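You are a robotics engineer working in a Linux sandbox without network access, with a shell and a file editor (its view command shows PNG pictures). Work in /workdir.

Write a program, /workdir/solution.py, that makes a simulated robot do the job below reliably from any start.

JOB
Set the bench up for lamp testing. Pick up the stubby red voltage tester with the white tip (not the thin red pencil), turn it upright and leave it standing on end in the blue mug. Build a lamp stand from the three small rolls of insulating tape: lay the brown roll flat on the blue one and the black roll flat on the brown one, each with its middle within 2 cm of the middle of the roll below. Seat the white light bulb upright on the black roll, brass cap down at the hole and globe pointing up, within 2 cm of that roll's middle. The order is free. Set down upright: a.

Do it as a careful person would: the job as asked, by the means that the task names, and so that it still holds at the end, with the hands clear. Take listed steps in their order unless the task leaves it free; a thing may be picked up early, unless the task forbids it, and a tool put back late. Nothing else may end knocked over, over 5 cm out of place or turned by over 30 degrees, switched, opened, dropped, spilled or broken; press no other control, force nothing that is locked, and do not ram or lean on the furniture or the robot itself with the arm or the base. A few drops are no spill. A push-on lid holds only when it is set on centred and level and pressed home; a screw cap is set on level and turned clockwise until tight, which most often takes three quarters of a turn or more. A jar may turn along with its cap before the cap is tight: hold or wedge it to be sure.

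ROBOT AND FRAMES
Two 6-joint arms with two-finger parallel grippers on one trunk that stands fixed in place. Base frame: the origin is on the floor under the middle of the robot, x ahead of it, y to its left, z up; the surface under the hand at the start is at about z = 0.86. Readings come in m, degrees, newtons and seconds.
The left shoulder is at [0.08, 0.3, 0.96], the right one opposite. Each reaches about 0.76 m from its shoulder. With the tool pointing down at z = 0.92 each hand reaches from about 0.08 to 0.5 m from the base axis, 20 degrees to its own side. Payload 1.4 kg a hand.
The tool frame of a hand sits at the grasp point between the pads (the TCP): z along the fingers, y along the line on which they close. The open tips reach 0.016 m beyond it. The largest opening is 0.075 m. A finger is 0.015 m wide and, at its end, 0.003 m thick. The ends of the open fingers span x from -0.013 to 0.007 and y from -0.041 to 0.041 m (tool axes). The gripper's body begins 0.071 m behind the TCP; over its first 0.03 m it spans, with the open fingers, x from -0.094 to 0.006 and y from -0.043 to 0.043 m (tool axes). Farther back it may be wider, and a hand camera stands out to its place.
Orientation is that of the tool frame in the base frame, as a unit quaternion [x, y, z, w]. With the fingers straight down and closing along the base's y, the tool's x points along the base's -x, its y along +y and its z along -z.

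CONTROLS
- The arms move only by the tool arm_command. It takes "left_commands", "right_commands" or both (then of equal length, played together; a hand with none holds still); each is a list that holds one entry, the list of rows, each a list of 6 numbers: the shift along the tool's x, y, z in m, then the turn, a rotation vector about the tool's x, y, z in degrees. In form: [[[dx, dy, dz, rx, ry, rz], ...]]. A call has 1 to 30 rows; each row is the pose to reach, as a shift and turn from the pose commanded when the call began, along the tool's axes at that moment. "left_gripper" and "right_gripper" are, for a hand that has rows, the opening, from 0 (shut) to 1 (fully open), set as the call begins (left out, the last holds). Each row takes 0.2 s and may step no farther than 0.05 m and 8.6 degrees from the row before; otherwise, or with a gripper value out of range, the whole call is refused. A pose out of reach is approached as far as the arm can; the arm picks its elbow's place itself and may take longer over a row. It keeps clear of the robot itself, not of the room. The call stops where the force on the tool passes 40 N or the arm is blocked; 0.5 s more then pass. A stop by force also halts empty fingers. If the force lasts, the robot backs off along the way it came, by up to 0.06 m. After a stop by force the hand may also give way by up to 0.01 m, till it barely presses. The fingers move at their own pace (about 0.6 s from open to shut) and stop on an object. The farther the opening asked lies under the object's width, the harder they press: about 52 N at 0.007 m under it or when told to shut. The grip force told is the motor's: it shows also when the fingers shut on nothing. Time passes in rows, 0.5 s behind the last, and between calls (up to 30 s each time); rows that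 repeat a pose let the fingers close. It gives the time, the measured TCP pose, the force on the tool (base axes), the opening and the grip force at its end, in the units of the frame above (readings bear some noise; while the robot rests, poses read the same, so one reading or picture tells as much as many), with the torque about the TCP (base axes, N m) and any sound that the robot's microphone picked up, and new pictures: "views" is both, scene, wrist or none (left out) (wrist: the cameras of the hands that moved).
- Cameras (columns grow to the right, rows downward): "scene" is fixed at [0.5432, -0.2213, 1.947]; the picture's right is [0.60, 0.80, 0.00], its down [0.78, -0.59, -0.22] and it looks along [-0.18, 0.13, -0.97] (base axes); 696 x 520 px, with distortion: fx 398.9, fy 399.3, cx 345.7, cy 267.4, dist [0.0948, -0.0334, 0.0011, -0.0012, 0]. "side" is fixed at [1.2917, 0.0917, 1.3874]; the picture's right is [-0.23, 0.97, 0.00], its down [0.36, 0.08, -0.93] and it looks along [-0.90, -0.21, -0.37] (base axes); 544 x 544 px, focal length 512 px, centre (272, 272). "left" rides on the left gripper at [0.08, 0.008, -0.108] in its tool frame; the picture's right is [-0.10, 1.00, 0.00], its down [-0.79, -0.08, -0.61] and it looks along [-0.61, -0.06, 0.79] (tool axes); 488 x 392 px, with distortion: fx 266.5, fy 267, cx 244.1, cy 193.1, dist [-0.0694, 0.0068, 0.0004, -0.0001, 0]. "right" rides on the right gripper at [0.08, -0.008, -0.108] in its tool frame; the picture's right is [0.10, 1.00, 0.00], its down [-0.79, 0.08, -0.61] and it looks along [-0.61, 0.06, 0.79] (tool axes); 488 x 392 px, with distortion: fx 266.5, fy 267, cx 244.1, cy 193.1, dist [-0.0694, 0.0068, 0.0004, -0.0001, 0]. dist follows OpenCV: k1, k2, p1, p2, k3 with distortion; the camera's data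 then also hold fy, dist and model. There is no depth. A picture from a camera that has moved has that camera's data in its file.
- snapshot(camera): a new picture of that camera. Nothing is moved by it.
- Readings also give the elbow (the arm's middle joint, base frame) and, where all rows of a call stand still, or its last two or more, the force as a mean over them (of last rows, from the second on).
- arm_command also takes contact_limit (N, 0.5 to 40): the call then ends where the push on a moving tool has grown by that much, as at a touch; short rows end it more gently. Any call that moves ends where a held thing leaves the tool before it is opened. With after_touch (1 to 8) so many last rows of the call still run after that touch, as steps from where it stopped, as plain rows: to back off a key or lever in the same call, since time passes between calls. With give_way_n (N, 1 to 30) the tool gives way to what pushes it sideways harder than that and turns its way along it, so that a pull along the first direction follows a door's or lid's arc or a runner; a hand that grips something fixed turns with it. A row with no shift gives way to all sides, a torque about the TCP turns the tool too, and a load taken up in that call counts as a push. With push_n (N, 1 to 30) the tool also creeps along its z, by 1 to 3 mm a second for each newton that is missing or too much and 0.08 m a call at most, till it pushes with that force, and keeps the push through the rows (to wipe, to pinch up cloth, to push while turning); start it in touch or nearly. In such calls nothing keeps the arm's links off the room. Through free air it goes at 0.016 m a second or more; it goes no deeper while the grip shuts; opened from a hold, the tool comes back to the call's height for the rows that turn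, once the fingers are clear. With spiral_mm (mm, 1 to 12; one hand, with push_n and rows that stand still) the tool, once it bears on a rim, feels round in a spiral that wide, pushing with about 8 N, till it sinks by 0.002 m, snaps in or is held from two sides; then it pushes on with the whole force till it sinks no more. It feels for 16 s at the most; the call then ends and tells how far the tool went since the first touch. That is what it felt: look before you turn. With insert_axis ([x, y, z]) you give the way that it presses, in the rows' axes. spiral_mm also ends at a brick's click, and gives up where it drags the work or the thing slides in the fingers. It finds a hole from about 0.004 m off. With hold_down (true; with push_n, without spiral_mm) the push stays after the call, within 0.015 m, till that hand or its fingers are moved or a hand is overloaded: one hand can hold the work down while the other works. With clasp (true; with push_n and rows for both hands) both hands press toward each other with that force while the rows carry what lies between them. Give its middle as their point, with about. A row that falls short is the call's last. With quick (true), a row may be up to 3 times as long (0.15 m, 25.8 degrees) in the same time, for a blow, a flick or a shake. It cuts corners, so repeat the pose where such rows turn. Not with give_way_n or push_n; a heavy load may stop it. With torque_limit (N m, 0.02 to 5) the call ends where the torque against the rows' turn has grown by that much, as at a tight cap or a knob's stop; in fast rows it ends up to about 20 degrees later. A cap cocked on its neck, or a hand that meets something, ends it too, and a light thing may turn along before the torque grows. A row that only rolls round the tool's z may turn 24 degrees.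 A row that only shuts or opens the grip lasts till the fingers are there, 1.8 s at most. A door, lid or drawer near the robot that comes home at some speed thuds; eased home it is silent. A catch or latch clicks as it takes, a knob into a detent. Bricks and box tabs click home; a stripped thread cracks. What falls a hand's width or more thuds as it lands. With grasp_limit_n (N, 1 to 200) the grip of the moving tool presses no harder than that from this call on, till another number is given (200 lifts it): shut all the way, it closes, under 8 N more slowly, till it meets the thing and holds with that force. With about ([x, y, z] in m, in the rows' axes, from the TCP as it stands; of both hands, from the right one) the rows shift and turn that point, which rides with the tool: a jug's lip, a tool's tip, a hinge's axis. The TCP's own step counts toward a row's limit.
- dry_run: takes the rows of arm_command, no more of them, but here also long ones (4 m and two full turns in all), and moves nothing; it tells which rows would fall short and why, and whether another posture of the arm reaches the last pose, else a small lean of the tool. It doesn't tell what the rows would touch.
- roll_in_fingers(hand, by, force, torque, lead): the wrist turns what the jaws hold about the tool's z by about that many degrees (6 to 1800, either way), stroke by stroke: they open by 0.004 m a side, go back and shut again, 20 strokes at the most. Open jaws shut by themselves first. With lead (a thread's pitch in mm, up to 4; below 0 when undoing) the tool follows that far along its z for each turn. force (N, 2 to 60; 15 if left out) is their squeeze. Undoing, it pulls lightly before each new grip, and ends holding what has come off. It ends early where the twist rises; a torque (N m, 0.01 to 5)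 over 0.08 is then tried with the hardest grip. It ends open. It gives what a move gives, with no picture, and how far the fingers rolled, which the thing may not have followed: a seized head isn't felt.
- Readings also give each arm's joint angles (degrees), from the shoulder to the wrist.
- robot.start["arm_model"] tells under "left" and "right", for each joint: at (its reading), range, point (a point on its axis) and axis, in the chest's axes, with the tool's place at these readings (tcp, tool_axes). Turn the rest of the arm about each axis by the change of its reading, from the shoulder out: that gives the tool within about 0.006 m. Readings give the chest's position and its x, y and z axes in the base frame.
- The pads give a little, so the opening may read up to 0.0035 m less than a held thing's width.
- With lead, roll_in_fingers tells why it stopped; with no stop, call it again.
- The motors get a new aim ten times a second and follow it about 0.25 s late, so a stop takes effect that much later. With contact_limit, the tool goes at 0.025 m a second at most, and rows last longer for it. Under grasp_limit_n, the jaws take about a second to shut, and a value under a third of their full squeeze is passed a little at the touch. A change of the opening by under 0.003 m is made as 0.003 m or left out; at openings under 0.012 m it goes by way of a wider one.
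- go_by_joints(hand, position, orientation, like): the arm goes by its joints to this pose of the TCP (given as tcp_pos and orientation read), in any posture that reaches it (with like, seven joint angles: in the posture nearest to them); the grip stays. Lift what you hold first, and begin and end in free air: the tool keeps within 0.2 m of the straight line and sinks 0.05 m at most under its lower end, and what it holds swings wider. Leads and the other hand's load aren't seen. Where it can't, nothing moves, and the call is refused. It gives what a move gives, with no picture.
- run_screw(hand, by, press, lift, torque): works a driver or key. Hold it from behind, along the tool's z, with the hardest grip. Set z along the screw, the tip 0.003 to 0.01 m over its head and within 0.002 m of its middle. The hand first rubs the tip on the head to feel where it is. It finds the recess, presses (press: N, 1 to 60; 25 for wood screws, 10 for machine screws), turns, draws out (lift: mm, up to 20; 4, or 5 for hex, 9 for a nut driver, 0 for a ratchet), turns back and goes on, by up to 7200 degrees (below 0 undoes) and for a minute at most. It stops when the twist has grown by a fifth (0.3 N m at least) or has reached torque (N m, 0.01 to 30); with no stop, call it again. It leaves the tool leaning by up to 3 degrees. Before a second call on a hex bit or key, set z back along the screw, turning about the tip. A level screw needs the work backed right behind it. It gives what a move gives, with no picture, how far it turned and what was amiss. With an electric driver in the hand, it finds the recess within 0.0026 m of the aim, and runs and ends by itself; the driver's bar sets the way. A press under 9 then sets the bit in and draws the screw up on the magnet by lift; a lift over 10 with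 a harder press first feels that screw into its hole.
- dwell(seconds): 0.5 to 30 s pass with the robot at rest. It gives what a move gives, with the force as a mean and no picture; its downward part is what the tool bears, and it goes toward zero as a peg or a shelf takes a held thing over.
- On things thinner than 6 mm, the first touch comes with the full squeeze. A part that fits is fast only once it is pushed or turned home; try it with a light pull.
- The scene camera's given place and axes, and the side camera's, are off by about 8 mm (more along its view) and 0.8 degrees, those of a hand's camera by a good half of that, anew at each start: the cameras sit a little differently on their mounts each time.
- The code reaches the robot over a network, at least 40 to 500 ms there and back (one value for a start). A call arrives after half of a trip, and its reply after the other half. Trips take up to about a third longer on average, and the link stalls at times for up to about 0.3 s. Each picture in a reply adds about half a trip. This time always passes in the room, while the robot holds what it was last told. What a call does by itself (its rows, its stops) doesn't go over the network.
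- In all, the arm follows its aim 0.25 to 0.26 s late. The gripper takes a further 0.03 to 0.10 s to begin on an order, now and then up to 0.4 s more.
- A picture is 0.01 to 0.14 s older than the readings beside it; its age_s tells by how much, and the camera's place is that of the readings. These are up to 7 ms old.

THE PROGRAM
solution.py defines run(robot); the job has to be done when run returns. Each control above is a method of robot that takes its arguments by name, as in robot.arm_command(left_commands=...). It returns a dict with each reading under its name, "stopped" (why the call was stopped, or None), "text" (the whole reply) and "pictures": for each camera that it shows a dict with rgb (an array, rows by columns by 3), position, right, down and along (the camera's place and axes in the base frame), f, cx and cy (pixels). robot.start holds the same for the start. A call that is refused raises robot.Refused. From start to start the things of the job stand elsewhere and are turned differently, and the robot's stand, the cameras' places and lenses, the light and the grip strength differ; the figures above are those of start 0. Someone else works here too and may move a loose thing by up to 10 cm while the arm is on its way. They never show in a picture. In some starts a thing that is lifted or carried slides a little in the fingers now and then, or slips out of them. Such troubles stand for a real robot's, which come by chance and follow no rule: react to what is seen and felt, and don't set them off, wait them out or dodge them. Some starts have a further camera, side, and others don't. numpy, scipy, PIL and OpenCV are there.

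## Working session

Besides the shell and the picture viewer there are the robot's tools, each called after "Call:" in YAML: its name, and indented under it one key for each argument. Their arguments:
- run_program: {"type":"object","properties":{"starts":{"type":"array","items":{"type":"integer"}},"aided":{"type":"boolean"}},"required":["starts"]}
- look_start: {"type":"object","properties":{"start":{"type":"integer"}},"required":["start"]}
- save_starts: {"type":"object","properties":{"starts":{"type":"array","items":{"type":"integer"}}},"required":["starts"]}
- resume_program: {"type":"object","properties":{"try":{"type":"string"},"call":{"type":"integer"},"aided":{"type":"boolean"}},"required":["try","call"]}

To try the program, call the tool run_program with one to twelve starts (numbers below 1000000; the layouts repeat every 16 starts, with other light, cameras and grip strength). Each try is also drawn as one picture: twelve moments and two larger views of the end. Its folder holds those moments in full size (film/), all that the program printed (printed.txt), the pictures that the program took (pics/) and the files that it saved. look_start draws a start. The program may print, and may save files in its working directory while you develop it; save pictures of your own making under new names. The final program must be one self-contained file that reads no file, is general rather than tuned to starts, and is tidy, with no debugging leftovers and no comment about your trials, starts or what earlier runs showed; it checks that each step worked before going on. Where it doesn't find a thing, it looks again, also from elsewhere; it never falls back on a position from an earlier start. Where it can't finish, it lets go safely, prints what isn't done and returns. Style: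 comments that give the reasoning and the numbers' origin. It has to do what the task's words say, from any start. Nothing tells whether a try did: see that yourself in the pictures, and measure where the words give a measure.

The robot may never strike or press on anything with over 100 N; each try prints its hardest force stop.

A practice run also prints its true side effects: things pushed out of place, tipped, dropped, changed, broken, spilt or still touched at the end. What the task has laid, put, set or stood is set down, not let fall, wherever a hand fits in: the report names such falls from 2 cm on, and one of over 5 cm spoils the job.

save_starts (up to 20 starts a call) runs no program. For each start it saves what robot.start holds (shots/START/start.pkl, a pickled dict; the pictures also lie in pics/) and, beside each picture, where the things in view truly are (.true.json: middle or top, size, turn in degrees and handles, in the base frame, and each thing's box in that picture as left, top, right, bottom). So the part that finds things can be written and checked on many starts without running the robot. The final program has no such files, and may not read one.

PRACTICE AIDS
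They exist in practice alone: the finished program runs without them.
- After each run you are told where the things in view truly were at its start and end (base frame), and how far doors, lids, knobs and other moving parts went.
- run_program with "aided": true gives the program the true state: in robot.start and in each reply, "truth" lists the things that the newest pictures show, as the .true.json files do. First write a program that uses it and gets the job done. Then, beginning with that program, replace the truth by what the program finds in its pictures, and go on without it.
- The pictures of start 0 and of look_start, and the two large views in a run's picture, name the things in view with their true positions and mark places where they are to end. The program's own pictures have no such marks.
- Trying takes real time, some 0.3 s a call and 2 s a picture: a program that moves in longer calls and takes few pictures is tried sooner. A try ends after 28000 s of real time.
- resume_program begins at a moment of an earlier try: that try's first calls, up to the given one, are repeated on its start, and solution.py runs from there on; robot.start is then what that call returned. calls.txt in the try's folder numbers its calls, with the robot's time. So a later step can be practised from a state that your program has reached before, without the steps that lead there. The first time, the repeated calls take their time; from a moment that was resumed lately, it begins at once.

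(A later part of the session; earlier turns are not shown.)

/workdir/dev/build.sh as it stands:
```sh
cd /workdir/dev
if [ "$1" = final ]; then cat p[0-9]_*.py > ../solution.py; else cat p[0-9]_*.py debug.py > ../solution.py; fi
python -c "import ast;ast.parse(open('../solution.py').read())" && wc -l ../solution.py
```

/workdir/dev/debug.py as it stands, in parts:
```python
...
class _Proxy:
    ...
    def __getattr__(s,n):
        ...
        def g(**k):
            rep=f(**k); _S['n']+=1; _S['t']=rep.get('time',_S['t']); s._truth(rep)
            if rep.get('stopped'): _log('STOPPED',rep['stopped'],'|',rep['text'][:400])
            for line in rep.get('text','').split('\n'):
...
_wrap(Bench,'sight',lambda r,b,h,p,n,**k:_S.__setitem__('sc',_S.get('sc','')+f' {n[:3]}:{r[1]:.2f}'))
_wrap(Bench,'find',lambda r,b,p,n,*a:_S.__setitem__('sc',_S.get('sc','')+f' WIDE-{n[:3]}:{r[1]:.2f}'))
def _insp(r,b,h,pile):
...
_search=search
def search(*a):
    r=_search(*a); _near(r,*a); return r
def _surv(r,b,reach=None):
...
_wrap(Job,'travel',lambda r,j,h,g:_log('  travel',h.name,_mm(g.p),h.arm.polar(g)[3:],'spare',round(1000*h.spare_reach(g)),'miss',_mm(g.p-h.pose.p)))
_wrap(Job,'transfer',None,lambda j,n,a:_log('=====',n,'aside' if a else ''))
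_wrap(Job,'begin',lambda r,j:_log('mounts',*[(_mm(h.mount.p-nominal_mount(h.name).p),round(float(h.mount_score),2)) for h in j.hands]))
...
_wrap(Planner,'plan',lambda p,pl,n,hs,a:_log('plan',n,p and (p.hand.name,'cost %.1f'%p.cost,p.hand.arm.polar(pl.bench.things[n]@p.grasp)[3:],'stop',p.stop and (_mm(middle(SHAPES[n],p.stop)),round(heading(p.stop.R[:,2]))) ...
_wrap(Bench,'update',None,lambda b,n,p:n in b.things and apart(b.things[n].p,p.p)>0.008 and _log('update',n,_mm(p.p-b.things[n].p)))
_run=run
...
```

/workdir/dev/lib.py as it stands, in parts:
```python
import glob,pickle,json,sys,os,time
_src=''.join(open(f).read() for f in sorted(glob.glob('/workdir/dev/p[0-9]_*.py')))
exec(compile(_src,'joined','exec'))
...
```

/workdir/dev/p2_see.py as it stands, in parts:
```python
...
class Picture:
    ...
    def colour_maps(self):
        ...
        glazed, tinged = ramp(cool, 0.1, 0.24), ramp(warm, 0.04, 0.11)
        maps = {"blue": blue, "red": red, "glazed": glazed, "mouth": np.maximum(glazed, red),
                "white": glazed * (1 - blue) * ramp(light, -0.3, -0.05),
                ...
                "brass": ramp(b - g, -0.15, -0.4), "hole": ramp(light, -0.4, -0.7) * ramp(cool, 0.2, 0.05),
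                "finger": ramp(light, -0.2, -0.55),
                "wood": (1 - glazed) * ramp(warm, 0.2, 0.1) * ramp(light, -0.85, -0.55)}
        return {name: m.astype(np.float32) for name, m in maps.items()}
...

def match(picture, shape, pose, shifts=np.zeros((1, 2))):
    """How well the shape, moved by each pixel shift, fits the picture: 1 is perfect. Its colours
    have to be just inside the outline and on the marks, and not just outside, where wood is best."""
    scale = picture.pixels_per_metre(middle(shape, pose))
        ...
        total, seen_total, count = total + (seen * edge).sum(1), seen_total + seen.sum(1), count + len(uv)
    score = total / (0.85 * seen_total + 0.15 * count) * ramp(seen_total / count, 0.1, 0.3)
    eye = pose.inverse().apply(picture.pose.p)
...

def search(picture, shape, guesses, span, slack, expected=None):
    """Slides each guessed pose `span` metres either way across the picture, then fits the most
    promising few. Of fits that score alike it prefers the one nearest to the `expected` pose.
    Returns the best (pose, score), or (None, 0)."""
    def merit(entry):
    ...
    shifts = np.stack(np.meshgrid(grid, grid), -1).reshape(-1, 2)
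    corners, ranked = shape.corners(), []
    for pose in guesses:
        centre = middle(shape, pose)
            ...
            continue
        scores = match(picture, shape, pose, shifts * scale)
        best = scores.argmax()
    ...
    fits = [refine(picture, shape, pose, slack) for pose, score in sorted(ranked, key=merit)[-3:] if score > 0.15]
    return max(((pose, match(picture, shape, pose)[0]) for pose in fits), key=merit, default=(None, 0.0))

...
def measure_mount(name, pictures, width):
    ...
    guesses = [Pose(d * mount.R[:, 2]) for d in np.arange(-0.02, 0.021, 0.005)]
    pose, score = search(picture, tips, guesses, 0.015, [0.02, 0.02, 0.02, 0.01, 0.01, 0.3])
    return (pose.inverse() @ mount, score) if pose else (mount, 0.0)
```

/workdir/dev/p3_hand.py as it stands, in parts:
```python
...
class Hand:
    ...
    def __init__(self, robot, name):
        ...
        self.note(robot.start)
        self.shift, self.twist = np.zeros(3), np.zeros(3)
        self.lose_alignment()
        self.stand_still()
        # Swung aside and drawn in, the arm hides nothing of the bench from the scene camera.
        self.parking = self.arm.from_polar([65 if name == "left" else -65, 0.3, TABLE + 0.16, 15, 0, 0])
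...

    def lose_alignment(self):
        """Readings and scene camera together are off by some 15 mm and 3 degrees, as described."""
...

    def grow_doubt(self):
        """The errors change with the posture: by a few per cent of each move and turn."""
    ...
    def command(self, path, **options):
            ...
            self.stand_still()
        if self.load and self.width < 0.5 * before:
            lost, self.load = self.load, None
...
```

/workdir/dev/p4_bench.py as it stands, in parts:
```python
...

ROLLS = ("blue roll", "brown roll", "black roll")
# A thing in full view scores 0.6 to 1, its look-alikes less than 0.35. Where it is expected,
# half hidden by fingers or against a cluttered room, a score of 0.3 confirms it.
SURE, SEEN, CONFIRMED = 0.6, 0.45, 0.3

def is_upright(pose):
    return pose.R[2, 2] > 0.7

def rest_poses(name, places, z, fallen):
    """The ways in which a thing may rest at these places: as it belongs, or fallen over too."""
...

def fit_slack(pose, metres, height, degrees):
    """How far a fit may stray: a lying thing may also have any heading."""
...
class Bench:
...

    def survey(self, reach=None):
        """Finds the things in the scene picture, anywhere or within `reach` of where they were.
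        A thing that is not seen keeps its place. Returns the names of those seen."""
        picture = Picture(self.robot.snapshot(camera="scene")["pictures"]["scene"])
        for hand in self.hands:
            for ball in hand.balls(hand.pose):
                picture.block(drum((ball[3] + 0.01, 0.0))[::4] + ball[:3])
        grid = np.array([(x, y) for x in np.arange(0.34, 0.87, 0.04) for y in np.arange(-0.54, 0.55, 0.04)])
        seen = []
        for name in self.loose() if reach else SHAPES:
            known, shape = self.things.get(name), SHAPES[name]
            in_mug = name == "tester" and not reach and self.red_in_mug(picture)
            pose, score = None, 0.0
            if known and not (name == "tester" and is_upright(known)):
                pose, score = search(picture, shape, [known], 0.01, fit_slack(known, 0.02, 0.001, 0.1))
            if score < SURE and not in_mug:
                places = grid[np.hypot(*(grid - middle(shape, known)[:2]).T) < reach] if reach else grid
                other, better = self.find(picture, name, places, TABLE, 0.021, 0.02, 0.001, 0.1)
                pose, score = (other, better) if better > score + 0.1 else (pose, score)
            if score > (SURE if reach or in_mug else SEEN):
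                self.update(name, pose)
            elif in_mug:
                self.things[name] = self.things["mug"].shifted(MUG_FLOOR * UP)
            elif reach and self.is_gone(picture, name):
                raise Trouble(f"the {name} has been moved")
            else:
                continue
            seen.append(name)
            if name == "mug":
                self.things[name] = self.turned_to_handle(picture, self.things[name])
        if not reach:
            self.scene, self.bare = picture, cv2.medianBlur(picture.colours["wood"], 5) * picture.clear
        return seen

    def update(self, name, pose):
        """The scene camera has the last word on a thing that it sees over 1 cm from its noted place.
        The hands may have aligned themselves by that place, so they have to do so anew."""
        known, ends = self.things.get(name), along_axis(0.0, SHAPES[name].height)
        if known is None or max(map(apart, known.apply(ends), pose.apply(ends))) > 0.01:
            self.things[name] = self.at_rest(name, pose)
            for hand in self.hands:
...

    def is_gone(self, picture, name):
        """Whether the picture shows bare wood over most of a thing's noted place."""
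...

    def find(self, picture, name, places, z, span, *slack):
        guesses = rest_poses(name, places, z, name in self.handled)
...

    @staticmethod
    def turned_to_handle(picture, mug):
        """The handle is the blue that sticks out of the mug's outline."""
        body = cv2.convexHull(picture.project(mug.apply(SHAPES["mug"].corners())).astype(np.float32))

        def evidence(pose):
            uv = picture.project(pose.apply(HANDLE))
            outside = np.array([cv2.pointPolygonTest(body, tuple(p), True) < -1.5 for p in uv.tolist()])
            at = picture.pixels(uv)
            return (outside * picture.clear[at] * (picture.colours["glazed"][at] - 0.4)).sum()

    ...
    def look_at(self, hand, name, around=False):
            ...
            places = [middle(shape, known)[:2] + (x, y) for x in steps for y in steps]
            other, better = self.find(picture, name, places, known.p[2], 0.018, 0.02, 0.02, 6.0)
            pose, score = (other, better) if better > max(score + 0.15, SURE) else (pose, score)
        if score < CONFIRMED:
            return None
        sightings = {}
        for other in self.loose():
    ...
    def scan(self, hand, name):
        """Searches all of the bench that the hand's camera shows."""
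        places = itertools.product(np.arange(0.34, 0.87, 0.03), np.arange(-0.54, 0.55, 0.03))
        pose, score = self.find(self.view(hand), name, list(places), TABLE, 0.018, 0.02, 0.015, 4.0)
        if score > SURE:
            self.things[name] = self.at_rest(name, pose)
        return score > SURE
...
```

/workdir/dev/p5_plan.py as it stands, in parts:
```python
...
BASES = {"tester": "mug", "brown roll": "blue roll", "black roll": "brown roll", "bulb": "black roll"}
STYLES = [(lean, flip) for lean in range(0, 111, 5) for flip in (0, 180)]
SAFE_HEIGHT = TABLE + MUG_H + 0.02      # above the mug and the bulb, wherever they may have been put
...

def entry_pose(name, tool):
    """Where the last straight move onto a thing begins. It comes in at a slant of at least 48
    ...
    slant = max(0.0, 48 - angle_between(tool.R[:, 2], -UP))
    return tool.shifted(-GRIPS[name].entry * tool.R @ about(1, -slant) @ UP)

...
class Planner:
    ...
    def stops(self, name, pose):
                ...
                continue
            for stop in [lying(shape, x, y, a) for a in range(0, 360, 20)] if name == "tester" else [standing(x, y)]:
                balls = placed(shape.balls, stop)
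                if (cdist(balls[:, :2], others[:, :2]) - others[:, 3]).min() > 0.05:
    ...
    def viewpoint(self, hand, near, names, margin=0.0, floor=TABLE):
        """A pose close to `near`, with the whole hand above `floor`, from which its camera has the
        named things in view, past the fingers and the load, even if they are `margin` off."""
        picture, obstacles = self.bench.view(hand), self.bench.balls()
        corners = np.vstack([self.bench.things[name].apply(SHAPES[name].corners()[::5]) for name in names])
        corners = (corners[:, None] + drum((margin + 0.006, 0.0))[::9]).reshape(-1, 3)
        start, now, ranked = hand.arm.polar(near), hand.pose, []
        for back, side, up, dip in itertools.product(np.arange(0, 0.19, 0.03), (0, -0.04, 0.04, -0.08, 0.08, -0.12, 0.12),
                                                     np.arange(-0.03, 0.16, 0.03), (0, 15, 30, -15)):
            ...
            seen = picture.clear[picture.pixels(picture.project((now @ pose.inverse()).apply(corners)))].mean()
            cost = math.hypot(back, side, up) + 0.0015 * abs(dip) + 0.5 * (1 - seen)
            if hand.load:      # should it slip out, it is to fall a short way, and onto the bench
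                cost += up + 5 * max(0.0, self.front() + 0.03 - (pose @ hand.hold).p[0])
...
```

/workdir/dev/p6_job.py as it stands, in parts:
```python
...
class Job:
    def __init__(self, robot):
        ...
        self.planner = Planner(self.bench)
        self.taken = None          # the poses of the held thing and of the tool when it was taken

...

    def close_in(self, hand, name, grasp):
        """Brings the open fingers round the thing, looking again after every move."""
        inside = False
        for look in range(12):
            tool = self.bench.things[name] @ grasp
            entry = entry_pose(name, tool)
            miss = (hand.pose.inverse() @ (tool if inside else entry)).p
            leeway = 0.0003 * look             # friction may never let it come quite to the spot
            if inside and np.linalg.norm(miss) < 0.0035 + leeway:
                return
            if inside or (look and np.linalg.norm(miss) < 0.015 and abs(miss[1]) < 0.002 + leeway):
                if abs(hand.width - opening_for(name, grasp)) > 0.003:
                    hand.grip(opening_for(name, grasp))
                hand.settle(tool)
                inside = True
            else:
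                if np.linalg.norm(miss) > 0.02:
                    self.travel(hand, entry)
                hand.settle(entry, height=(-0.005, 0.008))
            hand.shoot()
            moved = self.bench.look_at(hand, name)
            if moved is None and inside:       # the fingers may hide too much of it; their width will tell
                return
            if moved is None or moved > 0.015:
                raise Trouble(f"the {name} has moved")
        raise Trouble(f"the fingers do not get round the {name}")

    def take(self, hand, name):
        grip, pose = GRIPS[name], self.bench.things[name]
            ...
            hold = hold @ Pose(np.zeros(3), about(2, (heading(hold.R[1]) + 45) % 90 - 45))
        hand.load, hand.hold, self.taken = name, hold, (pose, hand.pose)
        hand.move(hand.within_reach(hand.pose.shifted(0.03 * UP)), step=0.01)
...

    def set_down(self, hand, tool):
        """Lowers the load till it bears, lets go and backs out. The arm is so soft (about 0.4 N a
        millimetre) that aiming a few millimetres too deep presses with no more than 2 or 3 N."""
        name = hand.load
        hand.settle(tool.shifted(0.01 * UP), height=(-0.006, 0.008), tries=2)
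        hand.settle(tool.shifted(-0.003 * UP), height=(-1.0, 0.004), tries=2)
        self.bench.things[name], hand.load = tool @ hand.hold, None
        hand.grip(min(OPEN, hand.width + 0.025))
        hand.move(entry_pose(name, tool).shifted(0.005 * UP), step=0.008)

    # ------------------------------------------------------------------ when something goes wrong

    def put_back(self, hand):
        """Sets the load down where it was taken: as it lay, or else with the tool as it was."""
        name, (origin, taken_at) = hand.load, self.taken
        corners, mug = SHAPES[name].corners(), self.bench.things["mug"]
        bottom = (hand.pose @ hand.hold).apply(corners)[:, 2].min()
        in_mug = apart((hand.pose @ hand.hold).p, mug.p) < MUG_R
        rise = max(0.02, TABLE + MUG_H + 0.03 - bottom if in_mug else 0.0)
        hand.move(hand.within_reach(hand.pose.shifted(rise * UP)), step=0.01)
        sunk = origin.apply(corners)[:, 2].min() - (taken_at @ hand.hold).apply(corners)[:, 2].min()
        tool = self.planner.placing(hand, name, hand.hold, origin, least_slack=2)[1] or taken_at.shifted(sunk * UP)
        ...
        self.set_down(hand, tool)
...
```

View /workdir/runs/008_start11/dbg0.jpg

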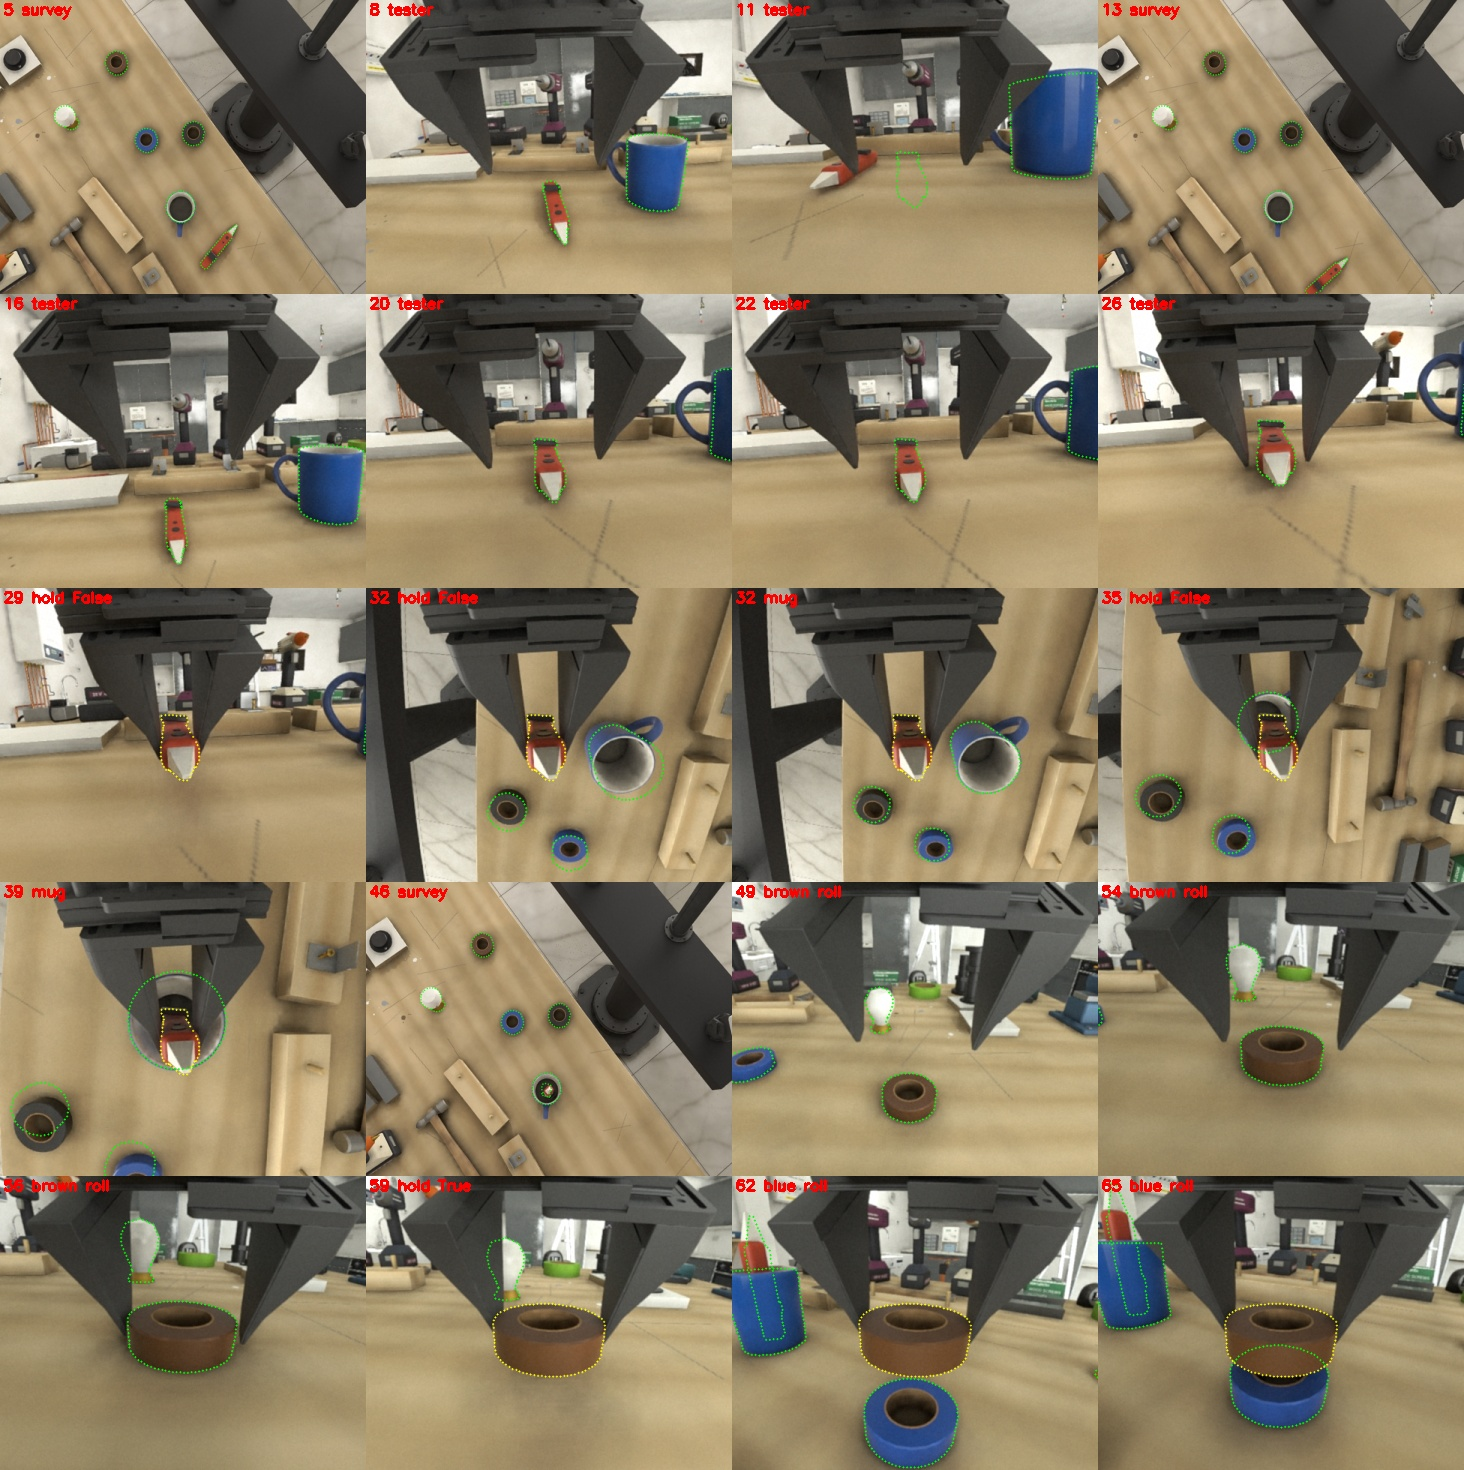

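```bash
cd /workdir/dev && cat > /tmp/e1.py <<'EOF'
import sys; sys.path.insert(0,'/workdir/dev')
from ed import *
f='p2_see.py'
sub(f,'''"glazed": glazed, "mouth": np.maximum(glazed, red),''','''"glazed": glazed, "wood": wood, "mouth": (1 - blue) * (1 - wood),''')
sub(f,'''                "finger": ramp(light, -0.2, -0.55),
                "wood": (1 - glazed) * ramp(warm, 0.2, 0.1) * ramp(light, -0.85, -0.55)}''','''                "finger": ramp(light, -0.2, -0.55)}''')
sub(f,'''        maps = {"blue": blue,''','''        wood = (1 - glazed) * ramp(warm, 0.2, 0.1) * ramp(light, -0.85, -0.55)
        maps = {"blue": blue,''')
sub(f,'''def match(picture, shape, pose, shifts=np.zeros((1, 2))):
    """How well the shape, moved by each pixel shift, fits the picture: 1 is perfect. Its colours
    have to be just inside the outline and on the marks, and not just outside, where wood is best."""''',
'''def match(picture, shape, pose, in_view, shifts=np.zeros((1, 2))):
    """How well the shape, moved by each pixel shift, fits the picture: 1 is perfect. Its colours
    have to be just inside the outline and on the marks, and not just outside, where wood is best.
    It scores less if under the share `in_view` of its outline can be seen."""''')
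sub(f,'ramp(seen_total / count, 0.1, 0.3)','ramp(seen_total / count, in_view / 3, in_view)')
sub(f,'''    promising few. Of fits that score alike it prefers the one nearest to the `expected` pose.
    Returns the best (pose, score), or (None, 0)."""''','''    promising few. Of fits that score alike it prefers the one nearest to the `expected` pose; a
    thing that is not expected has to be in nearly full view. Returns the best (pose, score)."""''')
sub(f,'''    corners, ranked = shape.corners(), []
''','''    corners, in_view, ranked = shape.corners(), 0.3 if expected else 0.8, []
''')
sub(f,'match(picture, shape, pose, shifts * scale)','match(picture, shape, pose, in_view, shifts * scale)')
sub(f,'''    return max(((pose, match(picture, shape, pose)[0]) for pose in fits), key=merit, default=(None, 0.0))''',
'''    return max(((pose, match(picture, shape, pose, in_view)[0]) for pose in fits), key=merit, default=(None, 0.0))''')
sub(f,'''[0.02, 0.02, 0.02, 0.01, 0.01, 0.3])''','''[0.02, 0.02, 0.02, 0.01, 0.01, 0.3], in_view=0.3)''')
sub(f,'def search(picture, shape, guesses, span, slack, expected=None):','def search(picture, shape, guesses, span, slack, expected=None, in_view=0.3):')
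sub(f,'''    promising few. Of fits that score alike it prefers the one nearest to the `expected` pose; a
    thing that is not expected has to be in nearly full view. Returns the best (pose, score)."""''','''    promising few. Of fits that score alike it prefers the one nearest to the `expected` pose.
    Returns the best (pose, score), or (None, 0)."""''')
sub(f,'''    corners, in_view, ranked = shape.corners(), 0.3 if expected else 0.8, []
''','''    corners, ranked = shape.corners(), []
''')
sub(f,'''0.01, 0.01, 0.3], in_view=0.3)''','''0.01, 0.01, 0.3])''')

f='p3_hand.py'
sub(f,'''        self.shift, self.twist = np.zeros(3), np.zeros(3)
        self.lose_alignment()
''','''        self.shift, self.twist = np.zeros(3), np.zeros(3)
        # Their covariance: readings and scene camera together are off by some 15 mm and 3 degrees.
        self.doubt, self.doubt_at = np.diag([0.015] * 3 + [math.radians(3)] * 3) ** 2, self.reading
''')
between(f,'    def lose_alignment(self):','    def grow_doubt','')
sub(f,'''        if self.load and self.width < 0.5 * before:''','''        if self.load and (self.width < 0.5 * before or "left the tool" in (reply["stopped"] or "")):''')

f='p4_bench.py'
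between(f,'# A thing in full view scores','def is_upright','''# A thing in full view scores 0.65 to 1, and the most alike of the tools on the bench up to 0.55.
# Where it is expected, half hidden by fingers or against a cluttered room, 0.3 confirms it.
BEYOND_DOUBT, SURE, SEEN, CONFIRMED = 0.7, 0.6, 0.45, 0.3


''')
between(f,'    def survey(self, reach=None):','    def is_gone(self','''    def survey(self, reach=None):
        """Finds the things in the scene picture: all of them anywhere, with the arms parked, or the
        loose ones within `reach`. One that is not seen keeps its place. Returns those seen."""
        picture = Picture(self.robot.snapshot(camera="scene")["pictures"]["scene"])
        for hand in self.hands:
            for ball in hand.balls(hand.pose):
                picture.block(drum((ball[3] + 0.01, 0.0))[::4] + ball[:3])
        seen = []
        for name in self.loose() if reach else SHAPES:
            if name == "tester" and not reach and self.red_in_mug(picture):
                self.things[name] = self.things["mug"].shifted(MUG_FLOOR * UP)
            elif pose := self.locate(picture, name, reach):
                self.update(picture, name, pose)
            elif reach and self.is_gone(picture, name):
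                raise Trouble(f"the {name} has been moved")
            else:
                continue
            seen.append(name)
        if not reach:
            self.scene, self.bare = picture, cv2.medianBlur(picture.colours["wood"], 5) * picture.clear
        return seen

    def locate(self, picture, name, reach):
        """A thing's pose in the scene picture, or None. It may merely be hidden, so it is taken to
        be elsewhere only if its noted place is bare, or if the find is beyond doubt."""
        known, shape = self.things.get(name), SHAPES[name]
        pose, score, gone = None, 0.0, True
        if known and not (name == "tester" and is_upright(known)):
            pose, score = search(picture, shape, [known], 0.01, fit_slack(known, 0.02, 0.001, 0.1), known)
            gone = self.is_gone(picture, name)
        if score < BEYOND_DOUBT:
            places = [place for place in WORK_AREA if not reach or apart(place, middle(shape, known)) < reach]
            fallen = not reach and name in self.handled and (gone or not self.above(name))
            other, better = self.find(picture, name, places, TABLE, fallen, 0.021, 0.001, 0.1)
            if better > max(score + 0.1, SURE if gone else BEYOND_DOUBT):
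                return other
        return pose if score > (SURE if reach else SEEN) else None

    def update(self, picture, name, pose):
        """The scene camera has the last word on a thing that it sees over 1 cm from its noted place.
        The hands may have aligned themselves by that place, so their doubt grows."""
        sight_line = picture.pose.p - middle(SHAPES[name], pose)
        rise = self.at_rest(name, pose).p[2] - pose.p[2]      # if it turns out to rest on a roll, or not
        pose = self.at_rest(name, pose.shifted(sight_line * rise / sight_line[2]))
        known, ends = self.things.get(name), along_axis(0.0, SHAPES[name].height)
        if known is None or np.linalg.norm(known.apply(ends) - pose.apply(ends), axis=1).max() > 0.01:
            self.things[name] = self.turned_to_handle(picture, pose) if name == "mug" else pose
            for hand in self.hands:
                hand.doubt = hand.doubt + np.diag([0.008, 0.008, 0, 0, 0, 0]) ** 2

''')
between(f,'    def find(self, picture','    @staticmethod\n    def turned_to_handle','''    @staticmethod
    def find(picture, name, places, z, fallen, span, height, degrees):
        """The best fit of a thing resting near any of these places. Nothing is known of it but its
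        looks, so nearly all of it has to be in view."""
        guesses = rest_poses(name, places, z, fallen)
        groups = [[pose for pose in guesses if is_upright(pose) == up] for up in (True, False)]
        return max((search(picture, SHAPES[name], group, span, fit_slack(group[0], 0.02, height, degrees), in_view=0.8)
                    for group in groups if group), key=lambda result: result[1], default=(None, 0.0))

''')
sub(f,'''ROLLS = ("blue roll", "brown roll", "black roll")
''','''ROLLS = ("blue roll", "brown roll", "black roll")
WORK_AREA = list(itertools.product(np.arange(0.3, 0.87, 0.04), np.arange(-0.58, 0.59, 0.04)))
''')
sub(f,'''            other, better = self.find(picture, name, places, known.p[2], 0.018, 0.02, 0.02, 6.0)
            pose, score = (other, better) if better > max(score + 0.15, SURE) else (pose, score)
        if score < CONFIRMED:
            return None
''','''            other, better = self.find(picture, name, places, known.p[2], False, 0.018, 0.02, 6.0)
            pose, score = (other, better) if better > max(score + 0.15, SURE) else (pose, score)
        if score < CONFIRMED:
            return None
        if score < SEEN:       # too poor a view to measure anything by
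            return 0.0 if np.linalg.norm(middle(shape, pose) - middle(shape, known)) < 0.012 else None
''')
between(f,'''        places = itertools.product(np.arange(0.34''','''        if score > SURE:
            self.things[name] = self.at_rest''','''        if name in self.things and self.look_at(hand, name) is not None:
            return True
        pose, score = self.find(self.view(hand), name, WORK_AREA, TABLE, name in self.handled, 0.024, 0.015, 4.0)
''')

f='p5_plan.py'
sub(f,'for lean in range(0, 111, 5)','for lean in range(0, 151, 5)')
sub(f,'''            for stop in [lying(shape, x, y, a) for a in range(0, 360, 20)] if name == "tester" else [standing(x, y)]:
''','''            for stop in rest_poses(name, [(x, y)], TABLE, not is_upright(pose), (0,), 20):
''')
sub(f,'''            cost = math.hypot(back, side, up) + 0.0015 * abs(dip) + 0.5 * (1 - seen)
''','''            glancing = ramp(angle_between(unit((pose @ hand.mount).p - top), UP), 60, 80)
            cost = math.hypot(back, side, up) + 0.0015 * abs(dip) + 0.5 * (1 - seen) + 0.1 * glancing
''')
sub(f,'''        start, now, ranked = hand.arm.polar(near), hand.pose, []
''','''        rolls = [self.bench.things[name].p + ROLL_H * UP for name in names if name in ROLLS]
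        start, now, ranked = hand.arm.polar(near), hand.pose, []
''')
sub(f,'''            glancing = ramp(angle_between(unit((pose @ hand.mount).p - top), UP), 60, 80)
''','''            glancing = ramp(angle_between(unit((pose @ hand.mount).p - rolls[0]), UP), 60, 80) if rolls else 0.0
''')
sub(f,'''named things in view, past the fingers and the load, even if they are `margin` off."""''','''named things in view, past the fingers and the load, even if they are `margin` off.
        A roll is best seen from above."""''')
sub(f,'''def entry_pose(name, tool):''','''def entry_pose(name, tool, share=1.0):''')
sub(f,'''tool.shifted(-GRIPS[name].entry * tool.R''','''tool.shifted(-share * GRIPS[name].entry * tool.R''')

f='p4_bench.py'
between(f,'def rest_poses','def fit_slack','''def rest_poses(name, places, z, fallen, spins=(0, 90, 180, 270), step=12):
    """The ways in which a thing may rest at these places: as it belongs, or fallen over too."""
    shape, poses = SHAPES[name], []
    for x, y in places:
        if name != "tester":
            poses.append(standing(x, y, z))
        if name == "tester" or (fallen and shape.lying):
            poses += [lying(shape, x, y, head, spin) for head in range(0, 360, step)
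                      for spin in (spins if name == "tester" and fallen else (0,))]
    return poses


''')

f='p6_job.py'
between(f,'    def close_in(self','    def take(self','''    def close_in(self, hand, name, grasp):
        """Brings the open fingers round the thing, 2 cm at a time and looking after every move:
        so short a push would not knock over anything that has just been put in their way."""
        bench, stages = self.bench, round(GRIPS[name].entry / 0.02)
        for left in range(stages, -1, -1):
            for look in range(6):
                goal = entry_pose(name, bench.things[name] @ grasp, left / stages)
                miss = (hand.pose.inverse() @ goal).p
                # Along the jaws a roll leaves only 4 mm. Friction may never allow the very spot.
                if look and abs(miss[1]) < 0.0015 + 0.0005 * look and np.linalg.norm(miss) < (0.012 if left else 0.003 + 0.0005 * look):
                    break
                if left == stages and np.linalg.norm(miss) > 0.02:
                    self.travel(hand, goal)
                hand.settle(goal, height=(-0.005, 0.008) if left else (-0.002, 0.002))
                hand.shoot()
                moved = bench.look_at(hand, name)
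                if moved is None and left < stages and not bench.is_gone(bench.view(hand), name):
                    moved = 0.0          # the fingers hide too much of it
                if moved is None or moved > 0.015:
                    raise Trouble(f"the {name} has moved")
            else:
                raise Trouble(f"the fingers do not get round the {name}")
            if abs(hand.width - opening_for(name, grasp)) > 0.003:
                hand.grip(opening_for(name, grasp))

''')
sub(f,'''self.taken = name, hold, (pose, hand.pose)''','''self.taken = name, hold, (pose, hand.pose, hand.shift, hand.twist)''')
sub(f,'''# the poses of the held thing and of the tool when it was taken''','''# when the load was taken: its pose, the tool's, and the hand's alignment''')
sub(f,'''        name, (origin, taken_at) = hand.load, self.taken
''','''        name, (origin, taken_at, *alignment) = hand.load, self.taken
''')
sub(f,'''        sunk = origin.apply''','''        hand.shift, hand.twist = alignment
        sunk = origin.apply''')
sub(f,'''        self.travel(hand, hand.within_reach(tool.shifted(0.02 * UP)))
        self.set_down(hand, tool)
''','''        self.travel(hand, hand.within_reach(tool.shifted(0.02 * UP)))
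        self.lower(hand, tool)
        self.release(hand)
''')
between(f,'    def set_down(self','    # ------------------------------------------------------------------ when something','''    def set_down(self, hand, tool):
        if self.lower(hand, tool) > 0.01:
            raise Trouble(f"something is in the way of the {hand.load}")
        self.release(hand)

    @staticmethod
    def lower(hand, tool):
        """Lowers the load till it bears, and returns how far above the goal that is. The arm is so
        soft (about 0.4 N a millimetre) that aiming 3 to 7 mm too deep presses with 1 to 3 N."""
        hand.settle(tool.shifted(0.01 * UP), height=(-0.006, 1.0), tries=2)
        hand.move(tool.shifted(-0.003 * UP), step=0.004)
        if hand.pose.p[2] > tool.p[2] + 0.001:
            hand.move(tool.shifted(-0.007 * UP), step=0.004)
        return hand.pose.p[2] - tool.p[2]

    def release(self, hand):
        """Opens the fingers and backs out the way they would come in."""
        name, tool = hand.load, hand.pose
        self.bench.things[name], hand.load = tool @ hand.hold, None
        hand.grip(min(OPEN, hand.width + 0.025))
        hand.move(entry_pose(name, tool).shifted(0.005 * UP), step=0.008)

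''')
sub('debug.py',"_wrap(Bench,'update',None,lambda b,n,p:","_wrap(Bench,'update',None,lambda b,pic,n,p:")
sub('debug.py',"_wrap(Bench,'find',lambda r,b,p,n,*a:_S.__setitem__('sc',_S.get('sc','')+f' WIDE-{n[:3]}:{r[1]:.2f}'))","_wrap(Bench,'find',lambda r,p,n,*a:_S.__setitem__('sc',_S.get('sc','')+f' WIDE-{n[:3]}:{r[1]:.2f}')); Bench.find=staticmethod(Bench.find)")
sub('debug.py','''def search(*a):
    r=_search(*a); _near(r,*a); return r''','''def search(*a,**k):
    r=_search(*a,**k); _near(r,*a); return r''')
sub('debug.py',"rep['text'][:400]","''")
sub('debug.py',"_wrap(Job,'transfer'","_wrap(Job,'release',None,lambda j,h:_log('  release',h.load,'foot',_mm((h.pose@h.hold).p),'F',_force(h)))\n_wrap(Job,'transfer'")
EOF
python /tmp/e1.py && cat t_scene.py t_plan.py; ls ../shots | tr '\n' ' '
```

```text
from lib import *
ims=[]
def scene_guesses(name):
    sh=SHAPES[name]; G=[]
    for x in np.arange(0.36,0.83,0.04):
        for y in np.arange(-0.54,0.55,0.04):
            if name=='tester': G+=[lying(sh,x,y,a) for a in range(0,360,12)]
            else: G.append(standing(x,y))
    return G
for s in (0,2,3,7,9,12,13,14):
    st,L=pickle.load(open(f'/workdir/runs/003_start{s}/log.pkl','rb'))
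    r=L[1][4]; P=Picture(r['pictures']['scene']); T=truths(st['truth']); out=[]
    for n,sh in SHAPES.items():
        t=time.time()
        pose,sc=search(P,sh,scene_guesses(n),0.021,[.02,.02,.0005,10 if n=='tester' else .1,.1,.1])
        if pose is None: out.append((n,None)); ims.append(np.zeros((200,200,3),np.uint8)); continue
        out.append((n[:5],str((pose.p-true_pose(n,T[n]).p)[:2]*1000),round(float(sc),2),round(time.time()-t,1)))
        ims.append(crop(P,sh,pose,label=f'{s} {n} {sc:.2f}'))
    print(s,*out)
mont(ims,'/workdir/v/a.png',6)
from lib import *
class R: pass
for s in map(int,sys.argv[1:]):
    st=pickle.load(open(f'/workdir/shots/{s}/start.pkl','rb')); T={}
    for f in sorted(glob.glob(f'/workdir/shots/{s}/pics/*.true.json')):
        th=json.load(open(f))['things']
        if sum(t['name'].startswith('roll') for t in th)==3: T.update(truths(th))
        else: T.update({k:v for k,v in truths(th).items() if 'roll' not in k})
    r=R(); r.start=st; job=Job(r); B=job.bench; B.scene=Picture(st['pictures']['scene']); B.bare=cv2.medianBlur(B.scene.colours['wood'],5)*B.scene.clear
    off=search(B.scene,SHAPES['mug'],[true_pose('mug',T['mug'])],0.03,[.02,.02,.0005,.1,.1,.1])[0].p-true_pose('mug',T['mug']).p; off[2]=0
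    B.scene.pose=B.scene.pose.shifted(-off)
    for n,t in T.items(): B.things[n]=true_pose(n,t)
    B.things['mug'].R=about(2,T['mug']['yaw']); out=[]
    for n in ('tester','tester','brown roll','black roll','bulb'):
        if job.is_done(n): continue
        t=time.time(); p=job.planner.plan(n,job.hands); h=p and p.hand
        if p is None: out.append(f'{n} NONE'); continue
        g=B.things[n]@p.grasp; c,tool=job.planner.placing(h,n,p.grasp.inverse(),p.stop)
        f=lambda q:','.join('%.0f'%v for v in h.arm.polar(q)[3:])
        out.append(f"{n[:3]} {h.name[0]} {time.time()-t:.0f}s sp{1000*h.spare_reach(g):.0f}/{1000*h.spare_reach(tool.shifted(hover_height(n,p.stop))):.0f} c{p.cost:.1f} [{f(g)}]>[{f(tool)}] gap{1000*job.planner.gaps(h,tool,B.balls([n]),GRIPS[n].opening)[2:].min():.0f}"+(f" skew{math.degrees(math.asin(g.R[2,1])):.0f} STOP({middle(SHAPES[n],p.stop)[0]:.2f},{middle(SHAPES[n],p.stop)[1]:.2f},{heading(p.stop.R[:,2]):.0f}) {time.time()-t:.0f}s" if p.stop else ''))
        B.things[n]=p.stop or job.planner.goals(n)[0]
    print(s,' | '.join(out))
0 1 10 11 12 13 14 15 2 3 4 5 6 7 8 9 
```

Call:
save_starts:
  starts: [16,17,18,19,20,21,22,23,24,26,27,28,29,30,31,32,33,34,35,36]

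```text
shots/16: start.pkl, pics/000_scene.true.json, pics/000_right.true.json, pics/000_left.true.json, pics/000_side.true.json
shots/17: start.pkl, pics/000_scene.true.json, pics/000_right.true.json, pics/000_left.true.json, pics/000_side.true.json
shots/18: start.pkl, pics/000_scene.true.json, pics/000_right.true.json, pics/000_left.true.json, pics/000_side.true.json
shots/19: start.pkl, pics/000_scene.true.json, pics/000_right.true.json, pics/000_left.true.json, pics/000_side.true.json
shots/20: start.pkl, pics/000_scene.true.json, pics/000_right.true.json, pics/000_left.true.json, pics/000_side.true.json
shots/21: start.pkl, pics/000_scene.true.json, pics/000_right.true.json, pics/000_left.true.json, pics/000_side.true.json
shots/22: start.pkl, pics/000_scene.true.json, pics/000_right.true.json, pics/000_left.true.json, pics/000_side.true.json
shots/23: start.pkl, pics/000_scene.true.json, pics/000_right.true.json, pics/000_left.true.json, pics/000_side.true.json
shots/24: start.pkl, pics/000_scene.true.json, pics/000_right.true.json, pics/000_left.true.json, pics/000_side.true.json
shots/26: start.pkl, pics/000_scene.true.json, pics/000_right.true.json, pics/000_left.true.json, pics/000_side.true.json
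shots/27: start.pkl, pics/000_scene.true.json, pics/000_right.true.json, pics/000_left.true.json, pics/000_side.true.json
shots/28: start.pkl, pics/000_scene.true.json, pics/000_right.true.json, pics/000_left.true.json, pics/000_side.true.json
shots/29: start.pkl, pics/000_scene.true.json, pics/000_right.true.json, pics/000_left.true.json, pics/000_side.true.json
shots/30: start.pkl, pics/000_scene.true.json, pics/000_right.true.json, pics/000_left.true.json, pics/000_side.true.json
shots/31: start.pkl, pics/000_scene.true.json, pics/000_right.true.json, pics/000_left.true.json, pics/000_side.true.json
shots/32: start.pkl, pics/000_scene.true.json, pics/000_right.true.json, pics/000_left.true.json, pics/000_side.true.json
shots/33: start.pkl, pics/000_scene.true.json, pics/000_right.true.json, pics/000_left.true.json, pics/000_side.true.json
shots/34: start.pkl, pics/000_scene.true.json, pics/000_right.true.json, pics/000_left.true.json, pics/000_side.true.json
shots/35: start.pkl, pics/000_scene.true.json, pics/000_right.true.json, pics/000_left.true.json, pics/000_side.true.json
shots/36: start.pkl, pics/000_scene.true.json, pics/000_right.true.json, pics/000_left.true.json, pics/000_side.true.json
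```

Call:
save_starts:
  starts: [37,38,39,40,41,42,43,44,45,46,47,48,49,50,51,52,53,54,55,56]

```text
shots/37: start.pkl, pics/000_scene.true.json, pics/000_right.true.json, pics/000_left.true.json, pics/000_side.true.json
shots/38: start.pkl, pics/000_scene.true.json, pics/000_right.true.json, pics/000_left.true.json, pics/000_side.true.json
shots/39: start.pkl, pics/000_scene.true.json, pics/000_right.true.json, pics/000_left.true.json, pics/000_side.true.json
shots/40: start.pkl, pics/000_scene.true.json, pics/000_right.true.json, pics/000_left.true.json, pics/000_side.true.json
shots/41: start.pkl, pics/000_scene.true.json, pics/000_right.true.json, pics/000_left.true.json, pics/000_side.true.json
shots/42: start.pkl, pics/000_scene.true.json, pics/000_right.true.json, pics/000_left.true.json, pics/000_side.true.json
shots/43: start.pkl, pics/000_scene.true.json, pics/000_right.true.json, pics/000_left.true.json, pics/000_side.true.json
shots/44: start.pkl, pics/000_scene.true.json, pics/000_right.true.json, pics/000_left.true.json, pics/000_side.true.json
shots/45: start.pkl, pics/000_scene.true.json, pics/000_right.true.json, pics/000_left.true.json, pics/000_side.true.json
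shots/46: start.pkl, pics/000_scene.true.json, pics/000_right.true.json, pics/000_left.true.json, pics/000_side.true.json
shots/47: start.pkl, pics/000_scene.true.json, pics/000_right.true.json, pics/000_left.true.json, pics/000_side.true.json
shots/48: start.pkl, pics/000_scene.true.json, pics/000_right.true.json, pics/000_left.true.json, pics/000_side.true.json
shots/49: start.pkl, pics/000_scene.true.json, pics/000_right.true.json, pics/000_left.true.json, pics/000_side.true.json
shots/50: start.pkl, pics/000_scene.true.json, pics/000_right.true.json, pics/000_left.true.json, pics/000_side.true.json
shots/51: start.pkl, pics/000_scene.true.json, pics/000_right.true.json, pics/000_left.true.json, pics/000_side.true.json
shots/52: start.pkl, pics/000_scene.true.json, pics/000_right.true.json, pics/000_left.true.json, pics/000_side.true.json
shots/53: start.pkl, pics/000_scene.true.json, pics/000_right.true.json, pics/000_left.true.json, pics/000_side.true.json
shots/54: start.pkl, pics/000_scene.true.json, pics/000_right.true.json, pics/000_left.true.json, pics/000_side.true.json
shots/55: start.pkl, pics/000_scene.true.json, pics/000_right.true.json, pics/000_left.true.json, pics/000_side.true.json
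shots/56: start.pkl, pics/000_scene.true.json, pics/000_right.true.json, pics/000_left.true.json, pics/000_side.true.json
```

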